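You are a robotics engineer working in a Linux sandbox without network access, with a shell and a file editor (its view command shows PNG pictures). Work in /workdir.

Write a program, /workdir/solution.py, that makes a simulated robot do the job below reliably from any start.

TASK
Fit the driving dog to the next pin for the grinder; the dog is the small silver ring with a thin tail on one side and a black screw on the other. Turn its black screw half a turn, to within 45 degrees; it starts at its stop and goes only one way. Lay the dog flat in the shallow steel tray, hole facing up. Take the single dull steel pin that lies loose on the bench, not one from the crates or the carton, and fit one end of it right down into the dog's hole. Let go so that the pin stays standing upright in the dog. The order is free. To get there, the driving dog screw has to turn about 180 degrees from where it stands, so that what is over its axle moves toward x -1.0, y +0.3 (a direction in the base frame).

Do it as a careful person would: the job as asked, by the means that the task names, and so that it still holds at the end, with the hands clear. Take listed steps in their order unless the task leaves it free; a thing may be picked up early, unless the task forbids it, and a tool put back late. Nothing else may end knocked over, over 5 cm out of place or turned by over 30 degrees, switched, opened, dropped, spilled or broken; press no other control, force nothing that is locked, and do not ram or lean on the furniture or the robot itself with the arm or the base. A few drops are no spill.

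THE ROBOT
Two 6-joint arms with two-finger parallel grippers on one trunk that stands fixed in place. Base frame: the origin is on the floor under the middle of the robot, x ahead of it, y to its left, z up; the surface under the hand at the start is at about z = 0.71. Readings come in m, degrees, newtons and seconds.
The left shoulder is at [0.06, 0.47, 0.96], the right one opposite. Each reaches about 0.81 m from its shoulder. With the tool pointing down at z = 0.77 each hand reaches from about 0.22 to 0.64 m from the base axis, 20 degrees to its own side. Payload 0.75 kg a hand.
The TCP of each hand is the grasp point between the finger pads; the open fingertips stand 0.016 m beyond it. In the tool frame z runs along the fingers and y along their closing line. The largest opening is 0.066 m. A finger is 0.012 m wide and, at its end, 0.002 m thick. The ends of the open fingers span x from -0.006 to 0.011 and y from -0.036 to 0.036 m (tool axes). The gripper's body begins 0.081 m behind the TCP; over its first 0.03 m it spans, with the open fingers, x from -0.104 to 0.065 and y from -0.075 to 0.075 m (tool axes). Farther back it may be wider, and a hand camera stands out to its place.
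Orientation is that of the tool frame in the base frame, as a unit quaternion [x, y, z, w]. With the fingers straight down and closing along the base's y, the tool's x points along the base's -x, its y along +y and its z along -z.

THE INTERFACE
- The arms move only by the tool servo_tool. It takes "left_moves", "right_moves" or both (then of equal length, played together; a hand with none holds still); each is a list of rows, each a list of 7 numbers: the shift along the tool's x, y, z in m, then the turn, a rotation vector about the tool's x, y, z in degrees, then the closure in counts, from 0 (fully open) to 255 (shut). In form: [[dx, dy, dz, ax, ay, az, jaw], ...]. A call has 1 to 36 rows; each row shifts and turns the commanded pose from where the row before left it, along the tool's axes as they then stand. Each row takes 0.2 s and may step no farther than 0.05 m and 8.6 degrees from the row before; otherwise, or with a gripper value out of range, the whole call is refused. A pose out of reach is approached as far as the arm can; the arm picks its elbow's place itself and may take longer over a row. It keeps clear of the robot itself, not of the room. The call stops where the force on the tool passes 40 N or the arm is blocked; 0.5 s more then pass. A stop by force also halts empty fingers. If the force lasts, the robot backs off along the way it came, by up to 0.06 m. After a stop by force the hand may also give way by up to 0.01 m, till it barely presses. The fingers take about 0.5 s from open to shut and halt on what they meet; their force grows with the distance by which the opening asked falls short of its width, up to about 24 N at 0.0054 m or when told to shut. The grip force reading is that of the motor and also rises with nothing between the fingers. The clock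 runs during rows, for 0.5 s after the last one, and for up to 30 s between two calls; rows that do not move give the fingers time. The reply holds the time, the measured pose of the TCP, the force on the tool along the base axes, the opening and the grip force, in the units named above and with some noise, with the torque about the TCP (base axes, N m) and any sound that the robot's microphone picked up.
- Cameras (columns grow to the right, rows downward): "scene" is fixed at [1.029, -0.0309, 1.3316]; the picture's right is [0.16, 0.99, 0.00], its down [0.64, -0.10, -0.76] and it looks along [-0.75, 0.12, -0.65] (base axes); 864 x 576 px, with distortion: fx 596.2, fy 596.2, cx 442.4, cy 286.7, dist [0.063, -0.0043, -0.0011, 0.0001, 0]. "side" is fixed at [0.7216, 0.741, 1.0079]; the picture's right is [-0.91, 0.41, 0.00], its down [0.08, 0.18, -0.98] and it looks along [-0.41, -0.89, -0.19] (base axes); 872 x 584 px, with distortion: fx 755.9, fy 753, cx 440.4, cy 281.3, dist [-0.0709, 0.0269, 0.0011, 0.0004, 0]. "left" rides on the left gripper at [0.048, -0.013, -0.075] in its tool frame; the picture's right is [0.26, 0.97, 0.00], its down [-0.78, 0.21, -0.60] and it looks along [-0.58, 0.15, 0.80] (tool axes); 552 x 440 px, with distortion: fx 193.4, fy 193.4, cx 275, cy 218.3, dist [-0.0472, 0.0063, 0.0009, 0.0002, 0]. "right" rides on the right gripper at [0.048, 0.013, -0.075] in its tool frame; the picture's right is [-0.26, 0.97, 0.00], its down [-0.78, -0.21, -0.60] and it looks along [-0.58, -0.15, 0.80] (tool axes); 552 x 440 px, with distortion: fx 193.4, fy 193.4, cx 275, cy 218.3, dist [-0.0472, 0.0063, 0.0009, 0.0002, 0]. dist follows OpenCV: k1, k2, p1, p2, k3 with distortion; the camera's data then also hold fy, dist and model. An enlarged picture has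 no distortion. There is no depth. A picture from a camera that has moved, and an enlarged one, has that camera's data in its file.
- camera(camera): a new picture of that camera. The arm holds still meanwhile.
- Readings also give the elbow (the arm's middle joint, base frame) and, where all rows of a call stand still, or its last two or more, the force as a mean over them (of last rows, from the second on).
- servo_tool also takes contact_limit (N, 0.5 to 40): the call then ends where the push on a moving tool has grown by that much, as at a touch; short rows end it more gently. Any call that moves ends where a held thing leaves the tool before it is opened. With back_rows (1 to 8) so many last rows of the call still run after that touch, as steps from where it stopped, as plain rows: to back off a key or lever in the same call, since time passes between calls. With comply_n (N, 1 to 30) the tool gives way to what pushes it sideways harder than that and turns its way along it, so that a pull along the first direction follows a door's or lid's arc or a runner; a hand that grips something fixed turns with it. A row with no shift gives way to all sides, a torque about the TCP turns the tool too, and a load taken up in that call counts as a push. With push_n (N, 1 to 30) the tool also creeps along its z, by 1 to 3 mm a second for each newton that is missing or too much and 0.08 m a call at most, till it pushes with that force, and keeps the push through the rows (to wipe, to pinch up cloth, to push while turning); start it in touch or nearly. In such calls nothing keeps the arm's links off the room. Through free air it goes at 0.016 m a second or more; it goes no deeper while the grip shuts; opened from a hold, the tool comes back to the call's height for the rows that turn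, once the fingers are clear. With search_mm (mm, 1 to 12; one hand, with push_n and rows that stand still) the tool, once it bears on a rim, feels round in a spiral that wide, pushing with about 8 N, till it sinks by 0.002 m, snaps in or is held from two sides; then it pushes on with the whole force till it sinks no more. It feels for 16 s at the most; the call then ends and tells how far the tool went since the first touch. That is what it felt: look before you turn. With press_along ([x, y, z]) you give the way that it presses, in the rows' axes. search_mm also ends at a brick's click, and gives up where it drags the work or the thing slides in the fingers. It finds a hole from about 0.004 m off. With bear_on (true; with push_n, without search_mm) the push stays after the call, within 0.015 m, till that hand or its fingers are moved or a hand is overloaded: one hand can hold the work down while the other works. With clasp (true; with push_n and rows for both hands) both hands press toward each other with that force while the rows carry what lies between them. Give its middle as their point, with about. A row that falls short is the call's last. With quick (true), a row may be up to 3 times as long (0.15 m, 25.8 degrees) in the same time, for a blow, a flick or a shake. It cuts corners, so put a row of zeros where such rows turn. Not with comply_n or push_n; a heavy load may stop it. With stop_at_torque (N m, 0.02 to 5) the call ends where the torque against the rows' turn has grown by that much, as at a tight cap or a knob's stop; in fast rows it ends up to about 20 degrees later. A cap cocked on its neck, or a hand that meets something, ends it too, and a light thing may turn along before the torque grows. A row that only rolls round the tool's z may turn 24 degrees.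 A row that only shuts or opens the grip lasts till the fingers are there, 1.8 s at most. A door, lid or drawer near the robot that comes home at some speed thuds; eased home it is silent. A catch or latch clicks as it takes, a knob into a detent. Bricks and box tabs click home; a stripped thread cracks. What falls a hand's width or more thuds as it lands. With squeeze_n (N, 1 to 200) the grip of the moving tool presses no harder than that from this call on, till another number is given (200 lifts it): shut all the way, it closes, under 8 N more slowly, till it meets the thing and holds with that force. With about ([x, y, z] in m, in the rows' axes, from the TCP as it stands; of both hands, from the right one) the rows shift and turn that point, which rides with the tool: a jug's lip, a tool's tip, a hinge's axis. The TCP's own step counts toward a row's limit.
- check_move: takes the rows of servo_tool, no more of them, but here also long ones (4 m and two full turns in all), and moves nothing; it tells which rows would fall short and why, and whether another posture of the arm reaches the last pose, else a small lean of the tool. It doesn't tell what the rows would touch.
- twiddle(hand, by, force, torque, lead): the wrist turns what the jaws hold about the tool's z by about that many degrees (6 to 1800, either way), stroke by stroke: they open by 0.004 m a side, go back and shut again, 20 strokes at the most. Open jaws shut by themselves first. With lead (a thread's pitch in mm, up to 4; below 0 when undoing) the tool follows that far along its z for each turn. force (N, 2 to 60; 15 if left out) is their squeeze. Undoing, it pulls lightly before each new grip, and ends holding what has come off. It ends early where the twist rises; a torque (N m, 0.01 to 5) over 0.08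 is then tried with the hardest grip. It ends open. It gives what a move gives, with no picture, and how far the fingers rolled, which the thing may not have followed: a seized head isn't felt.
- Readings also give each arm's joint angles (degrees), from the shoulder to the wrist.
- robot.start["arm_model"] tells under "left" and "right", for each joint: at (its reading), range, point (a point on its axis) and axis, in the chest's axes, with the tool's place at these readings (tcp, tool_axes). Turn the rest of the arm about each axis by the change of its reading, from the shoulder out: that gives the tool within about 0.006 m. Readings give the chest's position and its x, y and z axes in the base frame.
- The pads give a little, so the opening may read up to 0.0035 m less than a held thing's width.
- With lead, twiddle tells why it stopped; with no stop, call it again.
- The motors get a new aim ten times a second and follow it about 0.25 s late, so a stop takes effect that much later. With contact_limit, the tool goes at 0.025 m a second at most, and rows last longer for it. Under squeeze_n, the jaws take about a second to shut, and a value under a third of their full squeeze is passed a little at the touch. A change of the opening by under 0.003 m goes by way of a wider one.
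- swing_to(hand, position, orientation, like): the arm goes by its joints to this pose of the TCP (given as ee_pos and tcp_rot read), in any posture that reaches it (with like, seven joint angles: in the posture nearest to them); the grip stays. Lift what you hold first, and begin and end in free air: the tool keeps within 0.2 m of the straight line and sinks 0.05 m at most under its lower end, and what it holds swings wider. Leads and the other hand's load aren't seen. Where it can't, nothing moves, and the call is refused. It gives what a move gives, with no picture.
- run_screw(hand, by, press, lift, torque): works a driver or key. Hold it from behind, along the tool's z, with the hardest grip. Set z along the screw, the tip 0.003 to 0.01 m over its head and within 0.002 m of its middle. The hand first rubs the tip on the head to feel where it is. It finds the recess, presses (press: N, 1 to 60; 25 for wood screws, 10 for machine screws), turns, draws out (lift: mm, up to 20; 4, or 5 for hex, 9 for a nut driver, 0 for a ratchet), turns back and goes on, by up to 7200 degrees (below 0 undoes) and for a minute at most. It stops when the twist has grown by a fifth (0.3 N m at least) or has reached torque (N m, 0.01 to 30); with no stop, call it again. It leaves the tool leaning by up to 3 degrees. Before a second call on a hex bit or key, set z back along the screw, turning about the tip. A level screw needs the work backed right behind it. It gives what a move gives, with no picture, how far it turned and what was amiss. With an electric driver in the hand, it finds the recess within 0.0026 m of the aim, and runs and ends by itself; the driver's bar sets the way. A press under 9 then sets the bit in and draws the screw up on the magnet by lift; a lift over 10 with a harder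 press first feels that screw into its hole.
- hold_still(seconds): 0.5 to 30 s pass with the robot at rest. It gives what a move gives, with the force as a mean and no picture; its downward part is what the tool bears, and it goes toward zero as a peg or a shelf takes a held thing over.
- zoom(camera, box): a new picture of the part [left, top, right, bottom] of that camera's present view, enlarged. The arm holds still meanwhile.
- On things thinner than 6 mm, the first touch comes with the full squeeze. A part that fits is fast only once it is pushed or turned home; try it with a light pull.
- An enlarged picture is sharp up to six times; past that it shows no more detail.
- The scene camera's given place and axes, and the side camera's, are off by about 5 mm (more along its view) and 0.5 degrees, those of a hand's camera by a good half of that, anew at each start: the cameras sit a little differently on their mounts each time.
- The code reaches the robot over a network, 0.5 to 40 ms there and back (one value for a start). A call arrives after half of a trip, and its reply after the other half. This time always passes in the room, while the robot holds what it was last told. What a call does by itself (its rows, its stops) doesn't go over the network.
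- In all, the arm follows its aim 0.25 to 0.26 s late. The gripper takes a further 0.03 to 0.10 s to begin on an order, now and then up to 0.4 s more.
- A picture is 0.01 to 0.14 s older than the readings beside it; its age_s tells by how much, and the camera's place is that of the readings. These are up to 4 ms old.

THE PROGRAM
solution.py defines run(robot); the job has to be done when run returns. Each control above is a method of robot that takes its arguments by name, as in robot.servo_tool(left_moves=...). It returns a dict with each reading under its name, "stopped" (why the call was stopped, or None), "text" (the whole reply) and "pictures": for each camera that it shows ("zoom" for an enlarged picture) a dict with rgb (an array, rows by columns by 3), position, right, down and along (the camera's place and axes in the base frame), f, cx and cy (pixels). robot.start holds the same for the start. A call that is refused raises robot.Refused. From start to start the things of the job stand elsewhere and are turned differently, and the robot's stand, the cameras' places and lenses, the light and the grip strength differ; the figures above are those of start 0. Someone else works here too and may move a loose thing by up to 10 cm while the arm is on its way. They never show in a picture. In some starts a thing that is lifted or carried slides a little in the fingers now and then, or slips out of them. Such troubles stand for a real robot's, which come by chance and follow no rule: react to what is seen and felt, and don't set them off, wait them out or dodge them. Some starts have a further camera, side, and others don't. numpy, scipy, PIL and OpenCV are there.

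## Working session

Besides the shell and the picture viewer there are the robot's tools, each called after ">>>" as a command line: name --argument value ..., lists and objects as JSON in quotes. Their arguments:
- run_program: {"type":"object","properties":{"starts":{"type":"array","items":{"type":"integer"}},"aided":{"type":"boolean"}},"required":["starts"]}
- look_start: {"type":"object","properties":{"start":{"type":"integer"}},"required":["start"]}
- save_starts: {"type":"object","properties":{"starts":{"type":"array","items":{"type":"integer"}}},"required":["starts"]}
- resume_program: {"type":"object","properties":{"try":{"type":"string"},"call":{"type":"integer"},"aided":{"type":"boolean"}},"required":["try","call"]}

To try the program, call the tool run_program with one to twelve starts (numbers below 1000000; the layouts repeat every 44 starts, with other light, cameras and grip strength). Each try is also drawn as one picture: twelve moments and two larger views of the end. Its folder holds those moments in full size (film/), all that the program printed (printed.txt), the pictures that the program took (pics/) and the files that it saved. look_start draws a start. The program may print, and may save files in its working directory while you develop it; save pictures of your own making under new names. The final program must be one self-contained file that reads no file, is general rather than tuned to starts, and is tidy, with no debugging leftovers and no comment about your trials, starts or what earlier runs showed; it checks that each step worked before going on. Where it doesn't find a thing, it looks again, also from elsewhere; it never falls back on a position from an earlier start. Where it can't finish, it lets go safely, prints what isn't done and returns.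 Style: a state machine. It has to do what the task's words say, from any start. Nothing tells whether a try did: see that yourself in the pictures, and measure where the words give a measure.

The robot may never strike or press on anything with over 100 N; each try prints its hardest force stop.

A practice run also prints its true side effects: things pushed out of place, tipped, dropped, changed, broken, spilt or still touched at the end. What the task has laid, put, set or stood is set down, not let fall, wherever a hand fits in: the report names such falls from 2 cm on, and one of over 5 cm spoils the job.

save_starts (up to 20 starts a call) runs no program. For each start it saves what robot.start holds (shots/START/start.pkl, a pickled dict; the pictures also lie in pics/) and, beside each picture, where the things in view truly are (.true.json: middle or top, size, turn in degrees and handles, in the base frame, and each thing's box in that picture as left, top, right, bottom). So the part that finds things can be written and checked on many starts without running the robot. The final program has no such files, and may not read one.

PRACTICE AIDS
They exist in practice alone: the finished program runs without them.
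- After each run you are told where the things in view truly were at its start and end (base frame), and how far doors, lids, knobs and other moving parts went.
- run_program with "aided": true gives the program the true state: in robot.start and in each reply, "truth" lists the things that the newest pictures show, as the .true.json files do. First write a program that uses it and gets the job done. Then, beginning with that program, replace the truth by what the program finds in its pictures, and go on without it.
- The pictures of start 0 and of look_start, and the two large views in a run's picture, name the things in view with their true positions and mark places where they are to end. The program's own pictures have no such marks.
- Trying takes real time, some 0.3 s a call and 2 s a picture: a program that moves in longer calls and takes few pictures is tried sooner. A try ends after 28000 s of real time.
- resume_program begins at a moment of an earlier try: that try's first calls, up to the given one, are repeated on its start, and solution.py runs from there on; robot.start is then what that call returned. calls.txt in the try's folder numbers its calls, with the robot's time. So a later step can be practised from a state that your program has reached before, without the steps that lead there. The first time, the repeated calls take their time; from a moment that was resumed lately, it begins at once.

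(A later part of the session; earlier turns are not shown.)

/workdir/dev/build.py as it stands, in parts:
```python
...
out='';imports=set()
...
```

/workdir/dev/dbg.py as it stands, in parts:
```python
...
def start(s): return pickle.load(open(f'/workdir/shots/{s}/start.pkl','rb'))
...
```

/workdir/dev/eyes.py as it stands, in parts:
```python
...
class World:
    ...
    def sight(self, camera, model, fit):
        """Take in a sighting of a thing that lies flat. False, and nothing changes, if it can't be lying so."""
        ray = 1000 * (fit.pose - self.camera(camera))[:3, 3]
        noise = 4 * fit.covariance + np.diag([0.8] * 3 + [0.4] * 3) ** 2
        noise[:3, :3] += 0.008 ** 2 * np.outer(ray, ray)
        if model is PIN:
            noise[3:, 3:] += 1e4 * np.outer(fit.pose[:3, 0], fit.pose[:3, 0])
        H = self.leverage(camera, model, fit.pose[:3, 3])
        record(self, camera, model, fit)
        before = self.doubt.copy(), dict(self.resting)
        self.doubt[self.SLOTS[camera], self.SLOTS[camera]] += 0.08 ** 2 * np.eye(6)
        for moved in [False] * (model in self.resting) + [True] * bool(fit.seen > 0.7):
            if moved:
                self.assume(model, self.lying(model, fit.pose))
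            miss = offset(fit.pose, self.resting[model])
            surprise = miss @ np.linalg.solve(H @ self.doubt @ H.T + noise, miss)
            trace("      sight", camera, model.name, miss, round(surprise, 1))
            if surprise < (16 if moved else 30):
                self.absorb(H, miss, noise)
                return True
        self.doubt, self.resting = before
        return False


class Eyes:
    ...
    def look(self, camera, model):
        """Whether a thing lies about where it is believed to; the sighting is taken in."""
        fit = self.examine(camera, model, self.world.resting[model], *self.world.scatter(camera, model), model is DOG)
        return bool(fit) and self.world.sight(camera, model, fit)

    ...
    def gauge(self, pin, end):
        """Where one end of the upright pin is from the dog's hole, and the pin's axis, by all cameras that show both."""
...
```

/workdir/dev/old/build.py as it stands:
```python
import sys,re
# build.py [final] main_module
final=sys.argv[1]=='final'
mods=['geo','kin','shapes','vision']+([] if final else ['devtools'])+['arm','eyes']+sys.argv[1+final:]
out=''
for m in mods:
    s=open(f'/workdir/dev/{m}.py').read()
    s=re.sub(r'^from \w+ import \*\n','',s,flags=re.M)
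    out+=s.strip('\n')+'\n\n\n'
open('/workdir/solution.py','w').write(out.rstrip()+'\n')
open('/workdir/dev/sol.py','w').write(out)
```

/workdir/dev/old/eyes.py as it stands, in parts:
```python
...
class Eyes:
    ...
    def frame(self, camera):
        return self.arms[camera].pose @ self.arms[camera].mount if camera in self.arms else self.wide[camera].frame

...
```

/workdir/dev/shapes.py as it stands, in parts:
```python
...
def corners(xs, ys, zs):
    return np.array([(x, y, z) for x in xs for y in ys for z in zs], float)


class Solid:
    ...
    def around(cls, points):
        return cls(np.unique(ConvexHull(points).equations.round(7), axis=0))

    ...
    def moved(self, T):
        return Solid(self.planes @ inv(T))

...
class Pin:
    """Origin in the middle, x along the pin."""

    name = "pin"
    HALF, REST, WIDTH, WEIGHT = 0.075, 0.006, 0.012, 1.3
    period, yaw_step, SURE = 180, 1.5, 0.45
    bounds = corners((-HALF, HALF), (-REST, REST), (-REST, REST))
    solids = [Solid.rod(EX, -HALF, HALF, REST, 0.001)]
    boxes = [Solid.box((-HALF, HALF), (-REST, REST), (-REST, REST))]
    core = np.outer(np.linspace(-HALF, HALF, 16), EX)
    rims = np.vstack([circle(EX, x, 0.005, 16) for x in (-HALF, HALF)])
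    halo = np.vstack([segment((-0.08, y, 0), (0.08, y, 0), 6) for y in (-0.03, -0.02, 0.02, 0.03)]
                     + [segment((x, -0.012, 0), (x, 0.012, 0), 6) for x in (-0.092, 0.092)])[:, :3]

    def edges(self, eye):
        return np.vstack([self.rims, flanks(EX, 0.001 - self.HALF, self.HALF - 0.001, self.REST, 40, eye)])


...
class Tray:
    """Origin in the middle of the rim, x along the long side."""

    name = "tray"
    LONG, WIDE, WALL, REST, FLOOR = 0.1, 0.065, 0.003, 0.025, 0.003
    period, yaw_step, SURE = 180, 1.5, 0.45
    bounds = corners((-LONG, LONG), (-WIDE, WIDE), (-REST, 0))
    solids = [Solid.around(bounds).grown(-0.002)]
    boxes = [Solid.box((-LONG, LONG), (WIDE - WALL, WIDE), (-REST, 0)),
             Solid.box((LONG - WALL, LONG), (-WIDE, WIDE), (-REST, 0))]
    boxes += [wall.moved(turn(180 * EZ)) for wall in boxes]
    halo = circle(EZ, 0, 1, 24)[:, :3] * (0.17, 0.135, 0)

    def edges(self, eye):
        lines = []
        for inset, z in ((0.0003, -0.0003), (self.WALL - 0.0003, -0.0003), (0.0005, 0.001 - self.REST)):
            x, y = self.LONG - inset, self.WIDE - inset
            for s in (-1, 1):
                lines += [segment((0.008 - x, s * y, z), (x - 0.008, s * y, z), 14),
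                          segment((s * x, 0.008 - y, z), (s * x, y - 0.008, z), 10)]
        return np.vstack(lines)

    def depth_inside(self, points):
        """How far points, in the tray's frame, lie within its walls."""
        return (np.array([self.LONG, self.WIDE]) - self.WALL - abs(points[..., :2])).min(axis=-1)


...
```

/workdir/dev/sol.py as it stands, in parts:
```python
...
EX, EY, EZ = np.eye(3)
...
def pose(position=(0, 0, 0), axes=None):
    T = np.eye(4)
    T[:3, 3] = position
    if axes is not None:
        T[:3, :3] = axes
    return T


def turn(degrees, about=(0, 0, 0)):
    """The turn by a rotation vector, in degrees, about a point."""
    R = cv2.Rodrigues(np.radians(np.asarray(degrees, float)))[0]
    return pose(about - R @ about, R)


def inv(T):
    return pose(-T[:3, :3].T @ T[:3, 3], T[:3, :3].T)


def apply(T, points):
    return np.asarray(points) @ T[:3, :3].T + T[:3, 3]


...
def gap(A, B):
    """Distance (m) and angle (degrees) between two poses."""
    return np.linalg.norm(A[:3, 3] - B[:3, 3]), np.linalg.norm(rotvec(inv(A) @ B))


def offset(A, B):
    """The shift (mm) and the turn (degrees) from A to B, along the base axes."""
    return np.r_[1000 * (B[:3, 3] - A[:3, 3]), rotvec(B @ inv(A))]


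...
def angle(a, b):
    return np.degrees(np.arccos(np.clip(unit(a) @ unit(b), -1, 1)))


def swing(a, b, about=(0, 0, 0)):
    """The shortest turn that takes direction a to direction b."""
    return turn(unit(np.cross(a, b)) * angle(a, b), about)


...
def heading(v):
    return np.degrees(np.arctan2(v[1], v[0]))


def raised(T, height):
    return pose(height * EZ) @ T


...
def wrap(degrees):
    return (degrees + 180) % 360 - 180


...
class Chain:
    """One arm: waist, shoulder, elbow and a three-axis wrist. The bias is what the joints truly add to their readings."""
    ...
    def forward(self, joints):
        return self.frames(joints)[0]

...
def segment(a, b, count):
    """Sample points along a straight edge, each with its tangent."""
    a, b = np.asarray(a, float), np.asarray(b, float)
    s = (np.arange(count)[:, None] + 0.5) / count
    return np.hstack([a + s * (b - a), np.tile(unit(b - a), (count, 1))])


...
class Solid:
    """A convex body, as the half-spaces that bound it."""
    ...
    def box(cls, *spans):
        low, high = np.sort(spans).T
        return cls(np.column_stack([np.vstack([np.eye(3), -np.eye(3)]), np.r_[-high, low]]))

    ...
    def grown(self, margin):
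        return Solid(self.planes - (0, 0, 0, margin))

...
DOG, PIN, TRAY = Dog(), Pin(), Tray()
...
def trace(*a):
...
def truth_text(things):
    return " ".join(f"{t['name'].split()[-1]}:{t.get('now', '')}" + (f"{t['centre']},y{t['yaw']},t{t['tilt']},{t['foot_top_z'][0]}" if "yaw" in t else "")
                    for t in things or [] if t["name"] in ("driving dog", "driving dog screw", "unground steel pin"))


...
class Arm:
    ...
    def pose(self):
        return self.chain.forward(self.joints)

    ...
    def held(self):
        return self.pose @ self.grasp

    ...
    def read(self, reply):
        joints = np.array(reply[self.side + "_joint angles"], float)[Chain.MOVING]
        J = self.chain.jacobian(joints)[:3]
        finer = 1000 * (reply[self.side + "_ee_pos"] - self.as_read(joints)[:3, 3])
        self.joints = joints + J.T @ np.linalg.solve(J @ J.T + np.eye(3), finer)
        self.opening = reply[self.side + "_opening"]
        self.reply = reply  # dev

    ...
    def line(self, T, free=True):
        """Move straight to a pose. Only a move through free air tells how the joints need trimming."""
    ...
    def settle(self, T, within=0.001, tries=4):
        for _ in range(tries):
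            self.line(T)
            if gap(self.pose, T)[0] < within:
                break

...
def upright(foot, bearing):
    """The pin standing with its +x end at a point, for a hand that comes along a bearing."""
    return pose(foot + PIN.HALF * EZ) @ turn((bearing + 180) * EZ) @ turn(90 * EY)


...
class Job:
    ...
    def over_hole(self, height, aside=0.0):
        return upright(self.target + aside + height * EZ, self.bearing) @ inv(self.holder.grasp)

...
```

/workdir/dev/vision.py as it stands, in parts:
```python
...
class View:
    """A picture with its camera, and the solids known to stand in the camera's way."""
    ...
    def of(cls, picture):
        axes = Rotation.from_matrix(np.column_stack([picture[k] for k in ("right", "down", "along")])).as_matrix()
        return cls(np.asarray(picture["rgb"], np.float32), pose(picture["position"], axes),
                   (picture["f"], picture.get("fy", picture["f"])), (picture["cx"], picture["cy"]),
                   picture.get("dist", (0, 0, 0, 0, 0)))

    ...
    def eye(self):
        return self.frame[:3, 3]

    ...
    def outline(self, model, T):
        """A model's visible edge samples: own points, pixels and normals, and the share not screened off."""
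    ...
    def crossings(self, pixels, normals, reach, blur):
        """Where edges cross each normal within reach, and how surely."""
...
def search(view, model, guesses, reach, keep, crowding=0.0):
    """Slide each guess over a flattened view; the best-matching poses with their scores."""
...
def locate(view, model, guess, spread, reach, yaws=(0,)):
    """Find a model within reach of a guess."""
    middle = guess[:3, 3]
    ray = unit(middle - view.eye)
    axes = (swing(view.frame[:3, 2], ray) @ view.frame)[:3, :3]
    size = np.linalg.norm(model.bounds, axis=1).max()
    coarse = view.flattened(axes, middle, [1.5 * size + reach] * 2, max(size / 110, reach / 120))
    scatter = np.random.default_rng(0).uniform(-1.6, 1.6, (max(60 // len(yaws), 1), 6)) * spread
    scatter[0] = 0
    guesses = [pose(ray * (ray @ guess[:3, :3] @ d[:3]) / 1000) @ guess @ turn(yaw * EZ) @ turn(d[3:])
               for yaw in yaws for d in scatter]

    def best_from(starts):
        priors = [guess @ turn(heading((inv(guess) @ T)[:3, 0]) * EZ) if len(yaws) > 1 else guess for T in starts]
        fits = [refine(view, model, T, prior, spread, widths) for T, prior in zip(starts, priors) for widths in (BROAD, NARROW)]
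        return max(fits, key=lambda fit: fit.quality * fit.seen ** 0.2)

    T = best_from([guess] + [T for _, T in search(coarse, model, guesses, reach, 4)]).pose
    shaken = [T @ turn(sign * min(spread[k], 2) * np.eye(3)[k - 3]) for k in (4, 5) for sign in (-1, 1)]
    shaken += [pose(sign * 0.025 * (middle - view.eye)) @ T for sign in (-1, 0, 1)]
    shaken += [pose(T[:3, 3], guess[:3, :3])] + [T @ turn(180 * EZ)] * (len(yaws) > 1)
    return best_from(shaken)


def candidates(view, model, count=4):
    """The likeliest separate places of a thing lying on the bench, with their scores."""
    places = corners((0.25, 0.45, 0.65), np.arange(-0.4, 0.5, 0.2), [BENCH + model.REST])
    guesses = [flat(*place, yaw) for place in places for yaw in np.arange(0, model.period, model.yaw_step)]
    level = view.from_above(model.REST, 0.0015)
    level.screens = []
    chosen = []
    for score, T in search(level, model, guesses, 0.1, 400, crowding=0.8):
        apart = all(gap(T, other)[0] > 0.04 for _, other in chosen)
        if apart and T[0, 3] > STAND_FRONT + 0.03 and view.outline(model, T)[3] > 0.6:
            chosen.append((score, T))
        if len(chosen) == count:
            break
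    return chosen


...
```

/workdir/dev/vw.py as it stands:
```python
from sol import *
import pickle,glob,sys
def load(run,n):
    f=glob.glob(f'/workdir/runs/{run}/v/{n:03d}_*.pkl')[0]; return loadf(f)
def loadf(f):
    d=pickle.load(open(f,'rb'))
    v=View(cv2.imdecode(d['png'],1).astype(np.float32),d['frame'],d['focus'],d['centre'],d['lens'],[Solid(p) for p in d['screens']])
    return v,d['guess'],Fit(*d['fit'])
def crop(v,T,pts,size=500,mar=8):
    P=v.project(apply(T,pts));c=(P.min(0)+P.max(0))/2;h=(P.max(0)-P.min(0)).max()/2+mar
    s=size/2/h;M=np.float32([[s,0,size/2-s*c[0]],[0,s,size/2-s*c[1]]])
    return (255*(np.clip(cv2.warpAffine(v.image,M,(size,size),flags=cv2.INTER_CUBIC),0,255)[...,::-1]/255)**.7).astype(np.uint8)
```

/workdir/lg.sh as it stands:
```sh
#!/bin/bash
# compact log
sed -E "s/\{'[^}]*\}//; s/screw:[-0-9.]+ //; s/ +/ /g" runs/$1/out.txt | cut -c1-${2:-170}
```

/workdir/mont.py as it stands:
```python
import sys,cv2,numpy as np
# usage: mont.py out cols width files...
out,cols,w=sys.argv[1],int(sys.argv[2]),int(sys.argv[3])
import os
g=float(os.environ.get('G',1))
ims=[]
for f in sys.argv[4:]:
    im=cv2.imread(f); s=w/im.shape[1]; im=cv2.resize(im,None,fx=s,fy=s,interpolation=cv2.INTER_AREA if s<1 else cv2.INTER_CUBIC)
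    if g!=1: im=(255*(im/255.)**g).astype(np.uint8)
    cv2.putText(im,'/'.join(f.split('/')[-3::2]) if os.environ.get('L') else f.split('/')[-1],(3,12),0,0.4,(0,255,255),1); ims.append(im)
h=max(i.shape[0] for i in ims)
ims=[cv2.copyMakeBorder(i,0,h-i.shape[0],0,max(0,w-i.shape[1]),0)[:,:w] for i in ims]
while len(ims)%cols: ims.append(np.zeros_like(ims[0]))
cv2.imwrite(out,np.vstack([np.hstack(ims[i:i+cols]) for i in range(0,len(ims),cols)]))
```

```bash
cd /workdir; ./lg.sh 026_start4 170 | grep -vE "candidate|turned" | sed -E 's/ pin:.*//'; ls runs/026_start4/ck | tail -2; tail -1 runs/026_start4/calls.txt
```

```text
== PREPARE c=0 t=0 {} [0.066, 0.066] dog:[0.312, -0.002, 0.717],y-89.0,t0,0.71
 [1] fingers q=0.78 seen=1.00 off [ 2.2 3.8 3.6 -0.1 0.1 -0. ]
 [2] fingers q=0.86 seen=0.99 off [-0.3 2.6 1.5 -0.1 0. -0.1]
== SURVEY c=2 t=0 {} [0.066, 0.066] dog:[0.312, -0.002, 0.717],y-89.0,t0,0.71
 [3] scene tray q=0.67 seen=1.00 off [ 0. 0.8 1.1 -0.4 -0.3 0.3]
 sight scene tray [ 0. 0. -1.08 0.4 0.34 0. ] 0.5
 [4] scene dog q=0.72 seen=1.00 off [-2.1 2.5 2.5 -0.1 0.5 -1.1]
 sight scene dog [ 0. 0. -2.59 0.14 -0.48 0. ] 0.5
 [5] scene pin q=0.78 seen=1.00 off [ 6.3 -9.7 -9.3 -0.1 -0.1 -1.1]
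 sight scene pin [ 0. 0. 9.33 0.1 0.14 -0. ] 1.0
 [6] left tray q=0.77 seen=0.68 off [ 28.5 1.7 -29.4 -1.6 -1.1 -1.8]
 sight left tray [-28.49 -1.71 29.43 1.63 1.14 1.79] 18.6
 [7] right tray q=0.85 seen=0.48 off [ 8.8 21.6 -43.9 -2.5 -2.8 -2.4]
 sight right tray [ -8.78 -21.59 43.89 2.53 2.81 2.36] 50.8
== CHOOSE c=8 t=0 [0.066, 0.066] dog:[0.312, -0.002, 0.717],y-89.0,t0,0.71
== REACH c=8 t=0 [0.066, 0.066] dog:[0.312, -0.002, 0.717],y-89.0,t0,0.71
 pick left dog True 6.1 [ 47.56 34.02 109. -100.74 -25.77 67.51] [ 0.64 0. -0.77] [-3.87 0. 12.07]
 travel right [10. 5. 85. 0. 85. 0.] miss [ 0.11 -0.26 0.31 0. -0.06 0.2 ]
 travel left [ 47.56 34.02 109. -100.74 -25.77 67.51] miss [ 0.23 -0.21 0.13 0.03 0.27 0.09]
 [8] left dog q=0.58 seen=1.00 off [-30.6 -14.3 3.5 1. -1.2 -3.8]
 sight left dog [30.61 14.34 -3.5 -1.01 1.19 3.81] 55.5
 sight left dog [ 0. 0. -3.5 -0.97 1.22 0.01] 2.6
== GRIP c=13 t=25 [0.066, 0.066] dog:[0.312, -0.002, 0.717],y-89.0,t0,0.71
 [9] left dog q=0.65 seen=1.00 off [ 1. -0.8 2.9 0.5 -0.7 0.1]
 sight left dog [-1.05 0.8 -2.85 -0.52 0.73 -0.07] 4.1
 at [-0.12 0.84 -0.81 -0.06 0.19 0.29]
 [10] left dog q=0.66 seen=0.94 off [ 0.7 0.2 1. 0.5 -0.3 0.3]
== CHOOSE c=22 t=39 [0.0329, 0.066] dog:[0.311, -0.003, 0.757],y-89.0,t0,0.75
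== OFFER_SCREW c=22 t=39 [0.0329, 0.066] dog:[0.311, -0.003, 0.757],y-89.0,t0,0.75
 travel left [ 42.04 45.39 104.08 -64.04 -47.35 27.95] miss [ 0.02 0.06 -0.27 -0.27 0.05 0.35]
 [11] left dog q=0.73 seen=0.94 off [-0.1 0.6 -0.1 0.2 0.1 -0.1]
 meeting [360.22 -0.25 779.99] [-0. -0.91 0.42]
== TURN_SCREW c=25 t=44 [0.0329, 0.066] dog:[0.381, 0.029, 0.773],y-86.0,t26,0.752
 travel right [ 33.52 34.45 117.65 -71.83 -52.68 29.57] miss [ 0.11 -0.27 0.18 -0.28 0.06 0.13]
 [12] right dog q=0.72 seen=0.97 off [-0.7 22.6 7.1 1.1 1.4 6. ]
 [13] right dog q=0.70 seen=0.99 off [ 0.5 -2.4 -2.4 -0.4 0.1 0.2]
 [14] right dog q=0.66 seen=0.69 off [ 0.1 -0.4 1. 0. 0. 0. ]
 [15] right dog q=0.62 seen=0.65 off [ 0.7 -0.2 -0.4 -0.1 0. -0. ]
== CHOOSE c=55 t=107 [0.0329, 0.066] dog:[0.381, 0.029, 0.775],y-86.0,t26,0.753
== LAY_DOG c=55 t=107 [0.0329, 0.066] dog:[0.381, 0.029, 0.775],y-86.0,t26,0.753
 travel right [10. 5. 85. 0. 85. 0.] miss [ 0.04 -0.08 0.2 -0.18 0.29 0.3 ]
 [16] left dog q=0.73 seen=0.94 off [-0. 0.1 -0. -0.3 0.1 0. ]
 berth [-35. 0. -15.] -45.000000000000014
 travel left [ 45.8 58.05 61.62 -18.22 22.71 23.15] miss [ 0.02 -0.09 -0.09 0.12 0.32 -0.05]
 [17] left tray q=0.64 seen=0.59 off [ -7.2 -19.4 -16.4 0.4 0.8 -2.5]
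 sight left tray [ 7.18 19.37 16.37 -0.44 -0.78 2.46] 104.1
 [18] scene tray q=0.57 seen=0.88 off [ 1.1 -3.3 -3.5 -1.1 0.5 -0.9]
 sight scene tray [-1.08 3.34 3.46 1.07 -0.52 0.92] 6.4
 [19] left dog q=0.70 seen=0.94 off [ 0.3 -0.2 -0.1 -0.1 -0.4 -0.1]
 [20] left dog q=0.61 seen=0.94 off [ 0.5 -0.2 -0.2 0.1 0.2 -0.1]
 put [-3.19 2.64 -8.15 0.76 0.73 0.61]
 [21] left dog q=0.68 seen=1.00 off [ 2.8 1.9 9.2 -0.3 -1.7 0. ]
 sight left dog [-2.79 -1.94 -9.2 0.26 1.72 -0. ] 23.1
== CHOOSE c=72 t=137 [0.066, 0.066] dog:[0.542, 0.024, 0.721],y-34.0,t0,0.714
== REACH c=72 t=137 [0.066, 0.066] dog:[0.542, 0.024, 0.721],y-34.0,t0,0.714
 pick right pin True 4.4 [31.26 44.87 78.23 28.82 72.15 53.88] [ 0.5 -0. -0.87] [ 1.33 -0. 9.71]
 travel left [10. 5. 85. 0. 85. 0.] miss [ 0.03 0.28 0.09 0.11 -0.2 -0.2 ]
 travel right [31.26 44.87 78.23 28.82 72.15 53.88] miss [ 0.01 -0.57 0.54 -0.03 -0.37 0.02]
 [22] right pin q=0.90 seen=1.00 off [-10.4 1. -5.9 -0.6 -0.8 -2. ]
 sight right pin [10.36 -1.03 5.94 0.55 0.78 1.98] 3.7
== GRIP c=77 t=151 [0.066, 0.066] dog:[0.542, 0.024, 0.721],y-34.0,t0,0.714
 [23] right pin q=0.80 seen=1.00 off [-2.2 0.3 2.1 -0.2 -0.3 0.1]
 sight right pin [ 2.2 -0.26 -2.06 0.19 0.27 -0.1 ] 2.5
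 at [-0.98 0.68 -1.49 0.07 -0.06 -0.15]
 [24] right pin q=0.80 seen=0.90 off [-2.3 1.4 -1.3 0.5 0.7 -0.1]
== CHOOSE c=86 t=164 [0.066, 0.0115] dog:[0.542, 0.024, 0.721],y-34.0,t0,0.714
== AIM_PIN c=86 t=164 [0.066, 0.0115] dog:[0.542, 0.024, 0.721],y-34.0,t0,0.714
 travel right [ 44.51 45.74 85.81 0.52 -12.51 1.17] miss [-0.04 -0.27 -0.05 -1.22 0.12 0.83]
 travel left [41.13 26.03 95.26 1.68 36.62 -5.88] miss [ 0.1 0.28 0.09 0.02 -0.09 0.08]
 [25] left tray q=0.72 seen=0.88 off [-14.5 -11.4 -3.1 0.7 -1. -1.7]
 sight left tray [14.51 11.35 3.11 -0.7 1.04 1.68] 30.8
 sight left tray [ 0. 0. 3.11 -0.68 1.05 -0.01] 5.2
 [26] left dog q=0.77 seen=0.98 off [ 1.9 9. 1.8 1.1 -0.7 0.4]
 sight left dog [-1.92 -9.01 -1.79 -1.1 0.73 -0.43] 17.5
 [27] right pin q=0.79 seen=0.91 off [-1.7 -1.5 -1.3 2.4 -2.6 -0. ]
0086_CHOOSE.pkl
0094_ENTER.pkl
94 180.6 s zoom
```

```bash
cd /workdir/dev; cat > t14.py <<'E'
from vw import *
import re
run=sys.argv[1]; n=int(re.search(r'start(\d+)',run)[1]); st=pickle.load(open(f'/workdir/shots/{n}/start.pkl','rb'))
for s in pickle.load(open(f'/workdir/runs/{run}/sights.pkl','rb')):
    if s['camera']=='scene': P=View.of(st['pictures']['scene']).frame@s['rel']; P0=P
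    else:
        ch=Chain(st['arm_model'][s['camera']],np.array(st['chest position'])); P0=ch.forward(s['joints'])@s['mount']@s['rel']
        P=ch.forward(s['joints']+np.array([-1.16,-0.42,0.55,2.82,0.14,0.04])*(s['camera']=='left'))@s['mount']@s['rel']
    G=s['truth']
    if abs(wrap(heading(P[:3,0])-heading(G[:3,0])))>90: G=G@turn(180*EZ)
    print(s['n'],s['camera'],s['model'],'%.2f %.2f'%(s['q'],s['seen']),offset(G,P0),offset(G,P),np.sqrt(np.diag(s['cov']))[:3])
print(st['pictures']['scene']['position'])
E
python3 t14.py 026_start4; python3 t14.py 025_start4; cd ..; python3 mont.py pics/a.png 3 520 runs/026_start4/v/0{03,06,07,17,27,24}_*.jpg
```

```text
3 scene tray 0.67 1.00 [-0.47 -4.72  1.08 -0.4  -0.34  0.27] [-0.47 -4.72  1.08 -0.4  -0.34  0.27] [1.08 0.82 0.94]
4 scene dog 0.72 1.00 [-4.38 -2.02  3.83 -0.36  0.32 -0.1 ] [-4.38 -2.02  3.83 -0.36  0.32 -0.1 ] [0.98 1.28 1.42]
5 scene pin 0.78 1.00 [  3.4  -13.84  -6.16  -0.38  -0.21   0.36] [  3.4  -13.84  -6.16  -0.38  -0.21   0.36] [2.66 3.79 3.72]
6 left tray 0.77 0.68 [ 26.46  -0.11 -29.5   -1.63  -1.13  -1.57] [ 15.5    1.21 -36.62  -3.07   1.27  -0.11] [1.64 0.18 2.3 ]
7 right tray 0.85 0.48 [ 29.62  28.04 -45.28  -2.55  -2.8   -1.87] [ 29.62  28.04 -45.28  -2.55  -2.8   -1.87] [1.19 3.21 4.28]
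8 left dog 0.58 1.00 [-12.6   -1.94  -4.81   1.19  -1.09  -4.12] [-0.83 -0.27  0.35  0.18  0.17 -0.59] [0.11 0.84 0.49]
9 left dog 0.65 1.00 [-11.01  -4.53  -3.09   0.75  -1.42  -4.01] [-0.17 -0.63  0.45 -0.06 -0.08 -0.46] [0.07 0.35 0.17]
17 left tray 0.64 0.59 [ 17.8   -5.3  -23.68   2.21   0.98  -2.63] [ 21.64   3.58 -24.29   0.59   2.92  -0.07] [3.54 0.48 0.64]
18 scene tray 0.57 0.88 [ 2.77 -9.7  -4.04 -1.35  0.63 -0.71] [ 2.77 -9.7  -4.04 -1.35  0.63 -0.71] [1.11 0.81 0.99]
21 left dog 0.68 1.00 [-3.48 -9.66  0.7   1.49 -1.53 -2.77] [ 0.9   0.84 -0.2   0.12  0.26  0.17] [0.48 0.28 0.34]
22 right pin 0.90 1.00 [ 0.6   1.33 -7.21 -0.56 -0.77 -1.32] [ 0.6   1.33 -7.21 -0.56 -0.77 -1.32] [0.45 0.46 1.3 ]
23 right pin 0.80 1.00 [-1.15  1.03 -4.84 -1.7   0.66 -1.2 ] [-1.15  1.03 -4.84 -1.7   0.66 -1.2 ] [0.81 0.59 0.42]
25 left tray 0.72 0.88 [-3.33 -7.42 -4.32  1.16 -1.65 -2.93] [-0.22 -0.81 -3.18 -0.51  0.11 -0.25] [0.27 0.43 0.52]
26 left dog 0.77 0.98 [-3.1  -4.71 -1.23  1.86 -1.52 -2.72] [-1.1   1.46 -0.48  0.19  0.26 -0.05] [0.48 0.43 0.51]
[-0.06  0.45  1.25]
3 scene tray 0.66 1.00 [-3.27 -2.63  3.41 -0.25 -0.1   0.11] [-3.27 -2.63  3.41 -0.25 -0.1   0.11] [1.19 0.91 1.03]
4 scene dog 0.71 1.00 [-4.29 -2.12  3.71 -0.39  0.34 -0.08] [-4.29 -2.12  3.71 -0.39  0.34 -0.08] [1.   1.3  1.43]
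5 scene pin 0.72 1.00 [  3.01 -13.93  -6.77  -0.03   0.27   0.12] [  3.01 -13.93  -6.77  -0.03   0.27   0.12] [2.67 3.8  3.73]
6 left tray 0.81 0.65 [ 8.81 -0.26  7.19 -2.09 -1.91 -1.54] [-0.58  1.57  0.79 -3.52  0.49 -0.06] [1.24 0.16 1.74]
7 right tray 0.82 0.45 [14.52  4.7  -0.59  1.03 -2.4  -0.94] [14.52  4.7  -0.59  1.03 -2.4  -0.94] [0.94 2.71 3.5 ]
8 left dog 0.65 1.00 [-5.54 -1.43 -4.46  1.24 -2.11 -3.6 ] [-0.1   0.47 -0.6   0.19 -0.28 -0.5 ] [0.07 0.53 0.5 ]
15 left dog 0.68 0.98 [-7.44 -6.77 -1.89  1.04 -1.87 -3.14] [-0.04 -1.17  0.33  0.05 -0.03 -0.03] [0.17 0.34 0.24]
16 left tray 0.68 0.47 [ -7.1  -14.59   6.14   1.57  -1.93  -2.09] [-1.5   1.53  1.56  0.6  -0.06  1.02] [1.06 1.16 0.91]
17 right tray 0.83 0.66 [25.91 -4.57 -5.5  -0.35 -2.38 -1.77] [25.91 -4.57 -5.5  -0.35 -2.38 -1.77] [0.47 2.76 2.99]
18 left dog 0.73 1.00 [-2.35  1.03 -6.99  1.65 -2.25 -1.88] [-0.05 -0.51  0.39  0.04 -0.14  0.32] [0.14 0.29 0.3 ]
19 left dog 0.68 1.00 [-3.7  -1.02 -5.66  1.49 -2.22 -2.16] [ 0.31 -0.74  0.54  0.01 -0.08  0.17] [0.09 0.2  0.16]
27 left tray 0.74 0.64 [ 0.16 -6.78 -0.97  2.11 -1.07 -2.34] [ 2.93  0.12 -1.11  0.46  0.98 -0.04] [0.09 0.07 0.24]
30 left dog 0.65 1.00 [-2.79 -5.65 -1.18  1.67 -1.87 -2.28] [ 0.09  0.41 -0.15  0.13  0.09  0.31] [0.27 0.24 0.32]
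31 right pin 0.81 1.00 [ 1.89  0.41 -2.58 -1.24 -1.47 -1.22] [ 1.89  0.41 -2.58 -1.24 -1.47 -1.22] [0.35 0.28 0.63]
32 right pin 0.83 1.00 [-1.76  1.53 -4.27 -1.3  -1.51 -1.06] [-1.76  1.53 -4.27 -1.3  -1.51 -1.06] [0.51 0.38 0.38]
34 left tray 0.71 0.80 [-2.2  -8.72 -1.72  1.35 -1.99 -2.57] [ 0.46 -0.44 -2.37 -0.17 -0.13  0.16] [0.43 0.43 0.53]
35 left dog 0.69 0.98 [-3.42 -5.77 -1.37  1.67 -1.72 -2.62] [-1.02  0.56 -0.84  0.15  0.15  0.09] [0.43 0.46 0.49]
[-0.06  0.45  1.25]
```

View /workdir/pics/a.png

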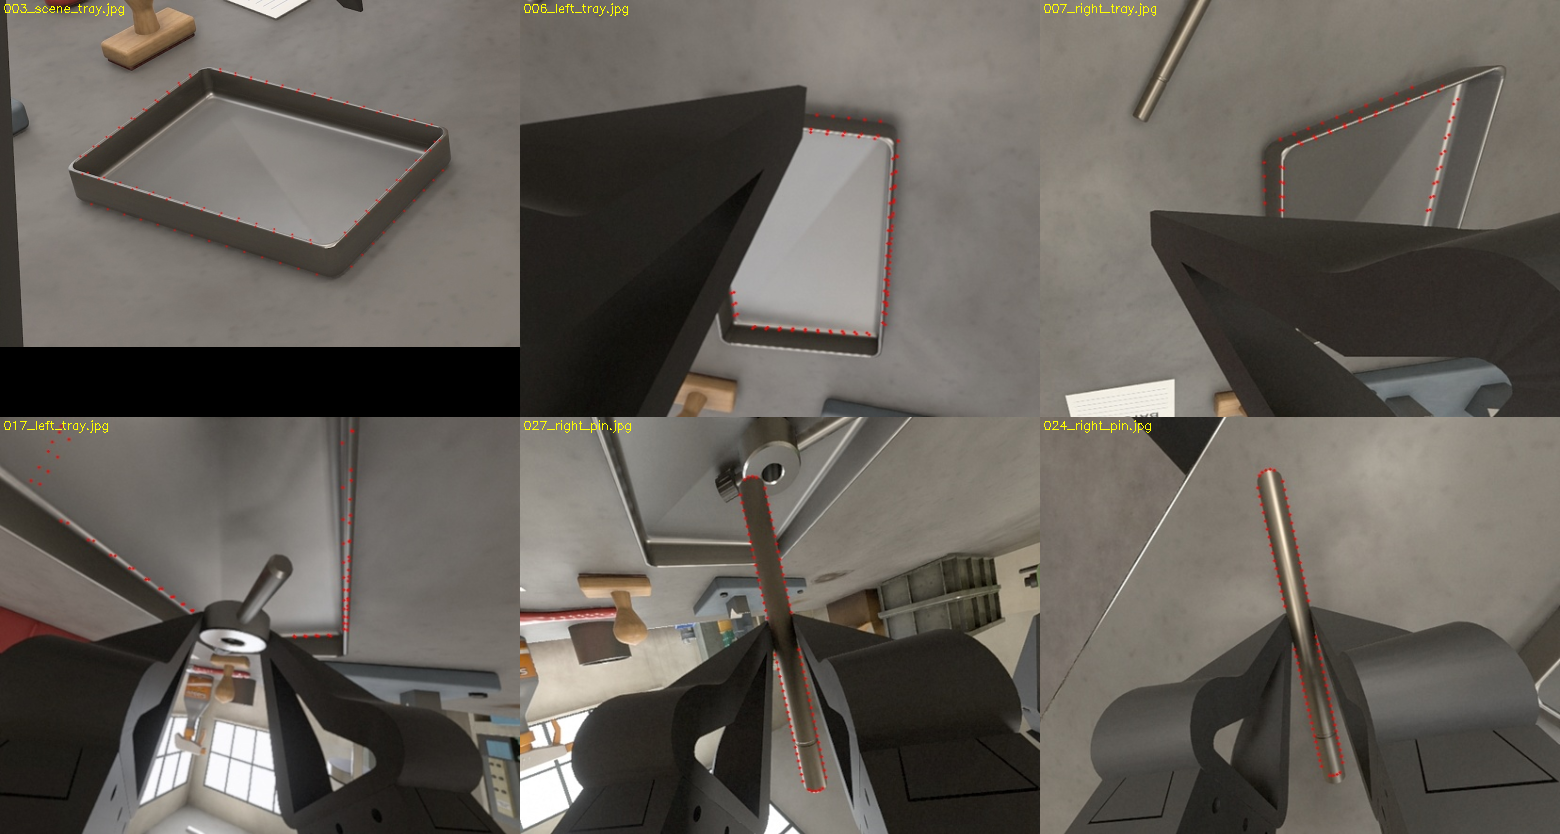

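```bash
cd /workdir/dev; cat > t15.py <<'E'
from vw import *
fs=[f for f in sorted(glob.glob('/workdir/runs/02[2-6]_*/v/*_tray.pkl'))]
D=[(f,)+loadf(f) for f in fs]; D=[d for d in D if d[3].quality>0.66 and d[3].seen>.6 and gap(d[2],d[3].pose)[0]<0.02]
print(len(fs),len(D))
class L:
    solids=[b.grown(-0.0006) for b in TRAY.boxes]+[Solid.box((-.098,.098),(-.063,.063),(-.025,-.0228))]
    def __init__(s,inset,z): s.inset,s.z=inset,z
    def edges(s,eye):
        x,y,z=.1-s.inset,.065-s.inset,s.z
        return np.vstack([l for k in (-1,1) for l in (segment((0.008 - x, k * y, z), (x - 0.008, k * y, z), 14),segment((k * x, 0.008 - y, z), (k * x, y - 0.008, z), 10))])
for name,ins,zs in (('floor',np.arange(1,8,.75),np.arange(-23,-17,.75)),('rim',np.arange(-1,4.1,.5),np.arange(-2,1.1,.5)),('foot',np.arange(-1,3,.5),np.arange(-25.5,-21,.75))):
    print(name,ins)
    for z in zs:
        row=[]
        for i in ins:
            Q=[]
            for f,v,g,fit in D:
                m=L(i/1000,z/1000)
                if name=='floor': m.solids=[b.grown(-0.0013) for b in TRAY.boxes]
                p,px,nr,seen=v.outline(m,fit.pose)
                if len(p)<5: continue
                w,s=v.crossings(px,nr,3,1.0);Q.append((s*np.exp(-.5*(w/.8)**2)).max(1).mean())
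            row.append(np.mean(Q) if Q else 0)
        print('%.1f'%z,np.array(row))
E
python3 t15.py
```

```text
83 39
floor [1.   1.75 2.5  3.25 4.   4.75 5.5  6.25 7.   7.75]
-23.0 [0.36 0.48 0.46 0.36 0.33 0.44 0.48 0.43 0.3  0.26]
-22.2 [0.29 0.38 0.47 0.44 0.35 0.34 0.43 0.53 0.38 0.3 ]
-21.5 [0.25 0.26 0.38 0.43 0.43 0.37 0.37 0.47 0.47 0.36]
-20.8 [0.23 0.22 0.3  0.35 0.4  0.43 0.42 0.39 0.45 0.44]
-20.0 [0.18 0.19 0.25 0.3  0.32 0.4  0.47 0.44 0.36 0.45]
-19.2 [0.16 0.14 0.21 0.26 0.26 0.31 0.46 0.51 0.38 0.38]
-18.5 [0.13 0.12 0.15 0.21 0.24 0.24 0.35 0.51 0.47 0.39]
-17.8 [0.1  0.14 0.14 0.14 0.19 0.22 0.25 0.38 0.5  0.43]
rim [-1.  -0.5  0.   0.5  1.   1.5  2.   2.5  3.   3.5  4. ]
-2.0 [0.29 0.23 0.32 0.4  0.   0.   0.   0.3  0.27 0.27 0.24]
-1.5 [0.31 0.34 0.4  0.49 0.   0.   0.   0.46 0.38 0.31 0.18]
-1.0 [0.29 0.37 0.56 0.67 0.   0.   0.   0.65 0.54 0.28 0.14]
-0.5 [0.23 0.36 0.65 0.73 0.48 0.42 0.56 0.75 0.61 0.28 0.15]
0.0 [0.21 0.36 0.67 0.7  0.51 0.48 0.5  0.69 0.61 0.34 0.21]
0.5 [0.23 0.42 0.59 0.53 0.55 0.64 0.52 0.49 0.53 0.39 0.28]
1.0 [0.27 0.44 0.47 0.42 0.54 0.69 0.56 0.43 0.42 0.36 0.31]
foot [-1.  -0.5  0.   0.5  1.   1.5  2.   2.5]
-25.5 [0.22 0.19 0.22 0.37 0.4  0.34 0.48 0.  ]
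-24.8 [0.22 0.2  0.24 0.46 0.51 0.   0.   0.  ]
-24.0 [0.22 0.21 0.34 0.6  0.   0.   0.   0.  ]
-23.2 [0.21 0.29 0.47 0.58 0.   0.   0.   0.  ]
-22.5 [0.29 0.36 0.47 0.5  0.   0.   0.   0.49]
-21.8 [0.3  0.38 0.47 0.43 0.   0.   0.   0.42]/workdir/dev/sol.py:441: RuntimeWarning: Mean of empty slice.
  return edges[free, :3], pixels[free], along[free, ::-1] * (1, -1), free.mean()
numpy/_core/_methods.py:144: RuntimeWarning: invalid value encountered in scalar divide
  ret = ret.dtype.type(ret / rcount)
```

```bash
cd /workdir/dev; python3 - <<'E'
s=open('shapes.py').read()
s=s.replace('''    solids = [Solid.around(bounds).grown(-0.002)]
''','').replace('''    boxes += [wall.moved(turn(180 * EZ)) for wall in boxes]
''','''    boxes += [wall.moved(turn(180 * EZ)) for wall in boxes]
    solids = [wall.grown(-0.0008) for wall in boxes] + [Solid.box((-LONG, LONG), (-WIDE, WIDE), (-REST, FLOOR - REST)).grown(-0.0008)]
''').replace('''        for inset, z in ((0.0003, -0.0003), (self.WALL - 0.0003, -0.0003), (0.0005, 0.001 - self.REST)):
''','''        for inset, z in self.PROFILE:
''').replace('''    period, yaw_step, SURE = 180, 1.5, 0.45
    bounds = corners((-LONG''','''    PROFILE = np.array([(0.3, -0.3), (2.6, -0.3), (0.5, -24), (3.2, -21.8), (6.2, -22)]) / 1000
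    period, yaw_step, SURE = 180, 1.5, 0.45
    bounds = corners((-LONG''')
open('shapes.py','w').write(s)
E
python3 build.py stop=ENTER; cat > t16.py <<'E'
from vw import *
import time
from dbg import draw,sheet
cv2.setNumThreads(1)
fs=[f for f in sorted(glob.glob('/workdir/runs/02[3-6]_*/v/*_tray.pkl'))][int(sys.argv[1])::2]
rng=np.random.default_rng(0);out=[]
for f in fs:
    v,g,fit=loadf(f)
    if fit.seen<0.3: continue
    F=[]
    for k in range(6):
        G=g@pose(rng.normal(0,.005,3)*(k>0))@turn(rng.normal(0,.7,3)*(k>0))
        F.append(locate(v,TRAY,G,[10]*3+[1.5,1.5,3],0.032))
    b=max(F,key=lambda x:x.quality)
    print(f[14:-9],'%.2f %.2f'%(b.quality,b.seen),'old %.0f'%(1000*gap(fit.pose,b.pose)[0]),' '.join('%.0f(%.2f)'%(1000*gap(x.pose,b.pose)[0],x.quality) for x in F if gap(x.pose,b.pose)[0]>.004),flush=True)
    out.append((f,tuple(b)))
pickle.dump(out,open(f'/tmp/tray{sys.argv[1]}.pkl','wb'))
E
export OMP_NUM_THREADS=1; time (python3 t16.py 0 > /tmp/a & python3 t16.py 1 > /tmp/b; wait); cat /tmp/a /tmp/b | sort -t_ -k3
```

```text
025_start9/v/028_left 0.48 0.68 old 44 15(0.41) 21(0.40) 15(0.42) 15(0.41) 17(0.35)
026_start4/v/017_left 0.54 0.53 old 26 4(0.51) 37(0.50) 24(0.47) 19(0.50)
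026_start0/v/024_left 0.57 0.93 old 0 
026_start0/v/017_left 0.59 0.46 old 1 23(0.53)
025_start23/v/029_left 0.61 0.56 old 0 
025_start0/v/018_left 0.63 0.54 old 3 4(0.62) 4(0.62)
024_start1/v/023_left 0.63 0.92 old 2 
025_start23/v/009_left 0.64 0.82 old 1 
025_start14/v/025_left 0.66 0.51 old 2 
025_start14/v/032_left 0.66 0.91 old 0 
025_start4/v/027_left 0.68 0.62 old 3 
025_start4/v/016_left 0.69 0.52 old 2 
025_start4/v/006_left 0.69 0.66 old 3 4(0.65) 8(0.67)
024_start28/v/023_left 0.69 0.75 old 0 5(0.68)
026_start9/v/017_left 0.70 0.48 old 3 
025_start7/v/006_left 0.70 0.50 old 6 5(0.68)
025_start7/v/041_left 0.70 0.95 old 9 5(0.69) 5(0.69) 5(0.69) 5(0.69) 11(0.67)
026_start4/v/006_left 0.71 0.65 old 37 6(0.63)
025_start3/v/006_left 0.72 0.83 old 0 
026_start4/v/025_left 0.72 0.83 old 0 
025_start4/v/034_left 0.73 0.81 old 1 
025_start3/v/017_left 0.74 0.39 old 0 
025_start14/v/009_left 0.75 0.39 old 29 20(0.74) 20(0.74) 20(0.75)
024_start28/v/006_left 0.75 0.87 old 2 
025_start0/v/007_left 0.76 0.42 old 20 6(0.67) 5(0.68)
025_start40/v/030_left 0.76 0.81 old 19 22(0.65)
025_start40/v/006_left 0.77 0.73 old 41 
026_start40/v/006_left 0.77 0.73 old 41 12(0.59)
026_start40/v/030_left 0.77 0.82 old 38 15(0.64)
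026_start0/v/006_left 0.79 0.42 old 15 16(0.70) 7(0.78)
025_start7/v/028_left 0.79 0.73 old 1 
025_start7/v/017_left 0.79 0.77 old 1 
025_start7/v/011_left 0.80 0.77 old 1 
025_start9/v/006_left 0.83 1.00 old 0 
026_start9/v/006_left 0.83 1.00 old 0 
025_start9/v/010_right 0.55 0.37 old 82 15(0.38) 19(0.38) 15(0.38) 23(0.39) 18(0.41)
025_start7/v/034_right 0.58 0.63 old 1 
024_start28/v/016_right 0.60 0.61 old 4 5(0.59) 5(0.58)
025_start7/v/029_right 0.60 0.64 old 3 
025_start23/v/036_right 0.62 0.97 old 3 
025_start0/v/008_right 0.68 0.30 old 3 15(0.68) 6(0.67)
024_start28/v/007_right 0.68 0.35 old 28 15(0.65) 17(0.66) 15(0.67) 17(0.67) 15(0.65)
026_start40/v/023_right 0.69 0.45 old 4 
026_start0/v/007_right 0.70 0.30 old 17 7(0.66)
025_start40/v/023_right 0.70 0.45 old 2 
025_start9/v/042_right 0.70 0.96 old 0 
024_start1/v/007_right 0.70 1.00 old 0 
025_start7/v/012_right 0.71 0.56 old 2 
025_start14/v/010_right 0.71 0.66 old 0 
024_start1/v/016_right 0.72 0.43 old 2 7(0.55)
026_start9/v/030_right 0.73 0.96 old 0 
025_start3/v/031_right 0.77 0.95 old 0 
026_start40/v/007_right 0.79 0.66 old 9 
025_start3/v/007_right 0.80 0.37 old 25 10(0.77) 10(0.75) 10(0.76) 11(0.76)
026_start4/v/007_right 0.80 0.40 old 55 
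025_start40/v/007_right 0.81 0.66 old 8 
025_start4/v/007_right 0.82 0.42 old 6 6(0.82)
025_start7/v/007_right 0.84 0.45 old 1 
025_start14/v/015_right 0.86 1.00 old 0 
025_start4/v/017_right 0.87 0.62 old 6 
025_start9/v/029_scene 0.35 0.90 old 39 10(0.32)
026_start4/v/018_scene 0.53 0.80 old 7 20(0.50) 21(0.51) 20(0.50)
025_start14/v/003_scene 0.64 0.81 old 24 4(0.62)
025_start3/v/018_scene 0.66 0.79 old 9 10(0.65) 10(0.64)
026_start9/v/003_scene 0.66 1.00 old 1 6(0.66)
024_start28/v/003_scene 0.66 1.00 old 2 
025_start3/v/003_scene 0.66 1.00 old 3 
025_start9/v/003_scene 0.67 1.00 old 1 
025_start23/v/003_scene 0.67 1.00 old 4 
026_start40/v/003_scene 0.68 1.00 old 0 13(0.61)
025_start40/v/003_scene 0.68 1.00 old 12 19(0.62) 12(0.61) 15(0.61) 15(0.61)
026_start4/v/003_scene 0.69 1.00 old 1 
025_start4/v/003_scene 0.69 1.00 old 3 
025_start0/v/003_scene 0.69 1.00 old 3 14(0.64) 15(0.65) 15(0.65) 15(0.65)
026_start0/v/003_scene 0.69 1.00 old 4 14(0.64)
024_start1/v/003_scene 0.72 1.00 old 3 
023_start7/v/004_scene 0.75 1.00 old 0 
025_start7/v/003_scene 0.77 1.00 old 5 
real	2m4.530s
user	4m0.612s
sys	0m0.678s
```

```bash
cd /workdir/dev; python3 - <<'E'
s=open('eyes.py').read()
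s=s.replace('''        noise = 4 * fit.covariance + np.diag([0.8] * 3 + [0.4] * 3) ** 2
        noise[:3, :3] += 0.008 ** 2 * np.outer(ray, ray)
''','''        noise = 4 * fit.covariance + np.diag([0.8] * 3 + [0.4] * 3) ** 2
        noise[:3, :3] += 0.008 ** 2 * np.outer(ray, ray)
        if model is TRAY:
            noise *= 5 / fit.seen ** 2
''')
open('eyes.py','w').write(s)
s=open('vision.py').read()
a=s.index("    T = best_from([guess]"); b=s.index("def candidates")
s=s[:a]+'''    fit = best_from([guess] + [T for _, T in search(coarse, model, guesses, reach, 4)])
    for _ in range(3):
        T, quality = fit.pose, fit.quality
        shaken = [T @ turn(sign * min(spread[k], 2) * np.eye(3)[k - 3]) for k in (4, 5) for sign in (-1, 1)]
        shaken += [pose(sign * 0.025 * (middle - view.eye)) @ T for sign in (-1, 0, 1)]
        fit = best_from(shaken + [pose(T[:3, 3], guess[:3, :3])] + [T @ turn(180 * EZ)] * (len(yaws) > 1))
        if fit.quality < quality + 0.02:
            break
    return fit


'''+s[b:]
open('vision.py','w').write(s)
E
cat > exp4.py <<'E'
def experiment(job, state):
    arm = job.holder
    def tip(): return apply(arm.held, PIN.HALF * EX)
    u = turn(job.bearing * EZ)[:3, 0]; v = np.cross(EZ, u)
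    def rep(tag):
        d = 1000 * (tip() - job.target)
        trace("#", tag, np.array([d @ u, d @ v, d[2]]), "lean %.1f" % angle(arm.held[:3, 0], -EZ), truth_text(arm.reply.get("truth"))[12:])
    def aimed():
        for _ in range(4):
            arm.settle(job.over_hole(0.013), 0.002)
            (place, axis), t = job.eyes.gauge(arm.held, PIN.HALF), tip()
            job.target = t - place
            arm.grasp = inv(arm.pose) @ swing(arm.held[:3, 0], axis, t) @ arm.held
            if np.linalg.norm(place[:2]) < 0.0025 and place[2] > 0.008 and angle(axis, -EZ) < 1.5:
                break
        trace("# aimed", 1000 * job.target)
    def at(du, dv, h, tilt):
        foot = job.target + (du * u + dv * v + h * EZ) / 1000
        return turn(tilt * v, foot) @ upright(foot, job.bearing) @ inv(arm.grasp)
    def up():
        arm.line(raised(arm.pose, job.depth + 0.012)); job.eyes.look(arm.partner.side, DOG)
    trace("# u", u)
    job.eyes.look(arm.side, DOG); job.target = job.world.hole
    aimed()
    arm.settle(at(0, 4, 3, 0)); rep("A hover")
    for dv in (4, 4, 6, 8, 10):
        arm.line(at(0, dv, -1.5, 0), free=False); rep("A %d" % dv)
    up()
    for tilt, e in ((12, 0), (12, 1.5), (12, -1.5), (20, -2)):
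        aimed()
        arm.settle(at(-3, e, 5, tilt)); rep("B hover %d %.1f" % (tilt, e))
        for du, h, t in ((-3, -1.5, tilt), (-1.5, -2.5, tilt), (0, -3.5, tilt), (1, -4.5, tilt), (1, -4.5, tilt / 2), (0, -4, 0)):
            arm.line(at(du, e, h, t), free=False); rep("B %.1f %.1f %d" % (du, h, t))
        up()
E
python3 build.py exp=exp4 ck=/workdir/runs/026_start40/ck/0114_ENTER.pkl
```

```text
(no output)
```

>>> resume_program --try "026_start40" --call 114 --aided true

```text
start 40: the program ran to its end; ended at 338 s after 86 calls; force stops 0; side effects: blank is still touched; picture: runs/027_start40/film.png
truly, at the start (base frame, m): driving dog screw middle [0.273, -0.061, 0.717], turned to 0.0 degrees (shut 0.0, open 450.0); driving dog middle [0.23, -0.048, 0.717], turned -16.0 degrees; steel tray top [0.494, -0.067, 0.713], turned 6.0 degrees; unground steel pin middle [0.375, -0.222, 0.716], turned 180.0 degrees; driving dog bore top [0.246, -0.053, 0.71], turned -36.0 degrees; red reject bin middle [0.58, -0.44, 0.772], turned -90.0 degrees; steel tray middle [0.494, -0.067, 0.722], turned 6.0 degrees; index card middle [0.69, -0.21, 0.711], turned -90.0 degrees; rubber stamp middle [0.7, -0.07, 0.749], turned 90.0 degrees; ink pad middle [0.77, -0.37, 0.718], turned 180.0 degrees
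truly, at the end (base frame, m): driving dog screw middle [0.506, -0.056, 0.721], turned to 178.6 degrees (shut 0.0, open 450.0); driving dog middle [0.463, -0.071, 0.721], turned 21.0 degrees; steel tray top [0.494, -0.067, 0.713], turned 5.0 degrees; unground steel pin middle [0.479, -0.065, 0.812], turned -56.0 degrees; driving dog bore top [0.479, -0.066, 0.714], turned 1.0 degrees; screw tip middle [0.488, -0.062, 0.721], slid to 0.0005 (shut 0.0, open 0.001); steel tray middle [0.494, -0.067, 0.722], turned 5.0 degrees; rubber stamp middle [0.7, -0.07, 0.749], turned 90.0 degrees; index card middle [0.69, -0.21, 0.711], turned -90.0 degrees; paint brush middle [0.81, -0.18, 0.718], turned -92.0 degrees; supplies drawer middle [0.365, 0.35, 0.607], slid to 0.0 (shut 0.0, open 0.3); red reject bin middle [0.58, -0.44, 0.772], turned -90.0 degrees; ink pad middle [0.77, -0.37, 0.718], turned 180.0 degrees
truly, parts that move: driving dog screw turns from 0 (shut) to 450 (open) degrees: 0 at the start, 0 to 178.6 on the way, 178.6 at the end; supplies drawer slides from 0 (shut) to 300 (open) mm: 0 at the start, 0 to 0 on the way, 0 at the end; screw tip slides from 0 (shut) to 1 (open) mm: 0.5 at the start, 0.5 to 0.5 on the way, 0.5 at the end; comparator arm turns from 0 (shut) to 100 (open) degrees: 100 at the start, 100 to 100 on the way, 100 at the end
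```

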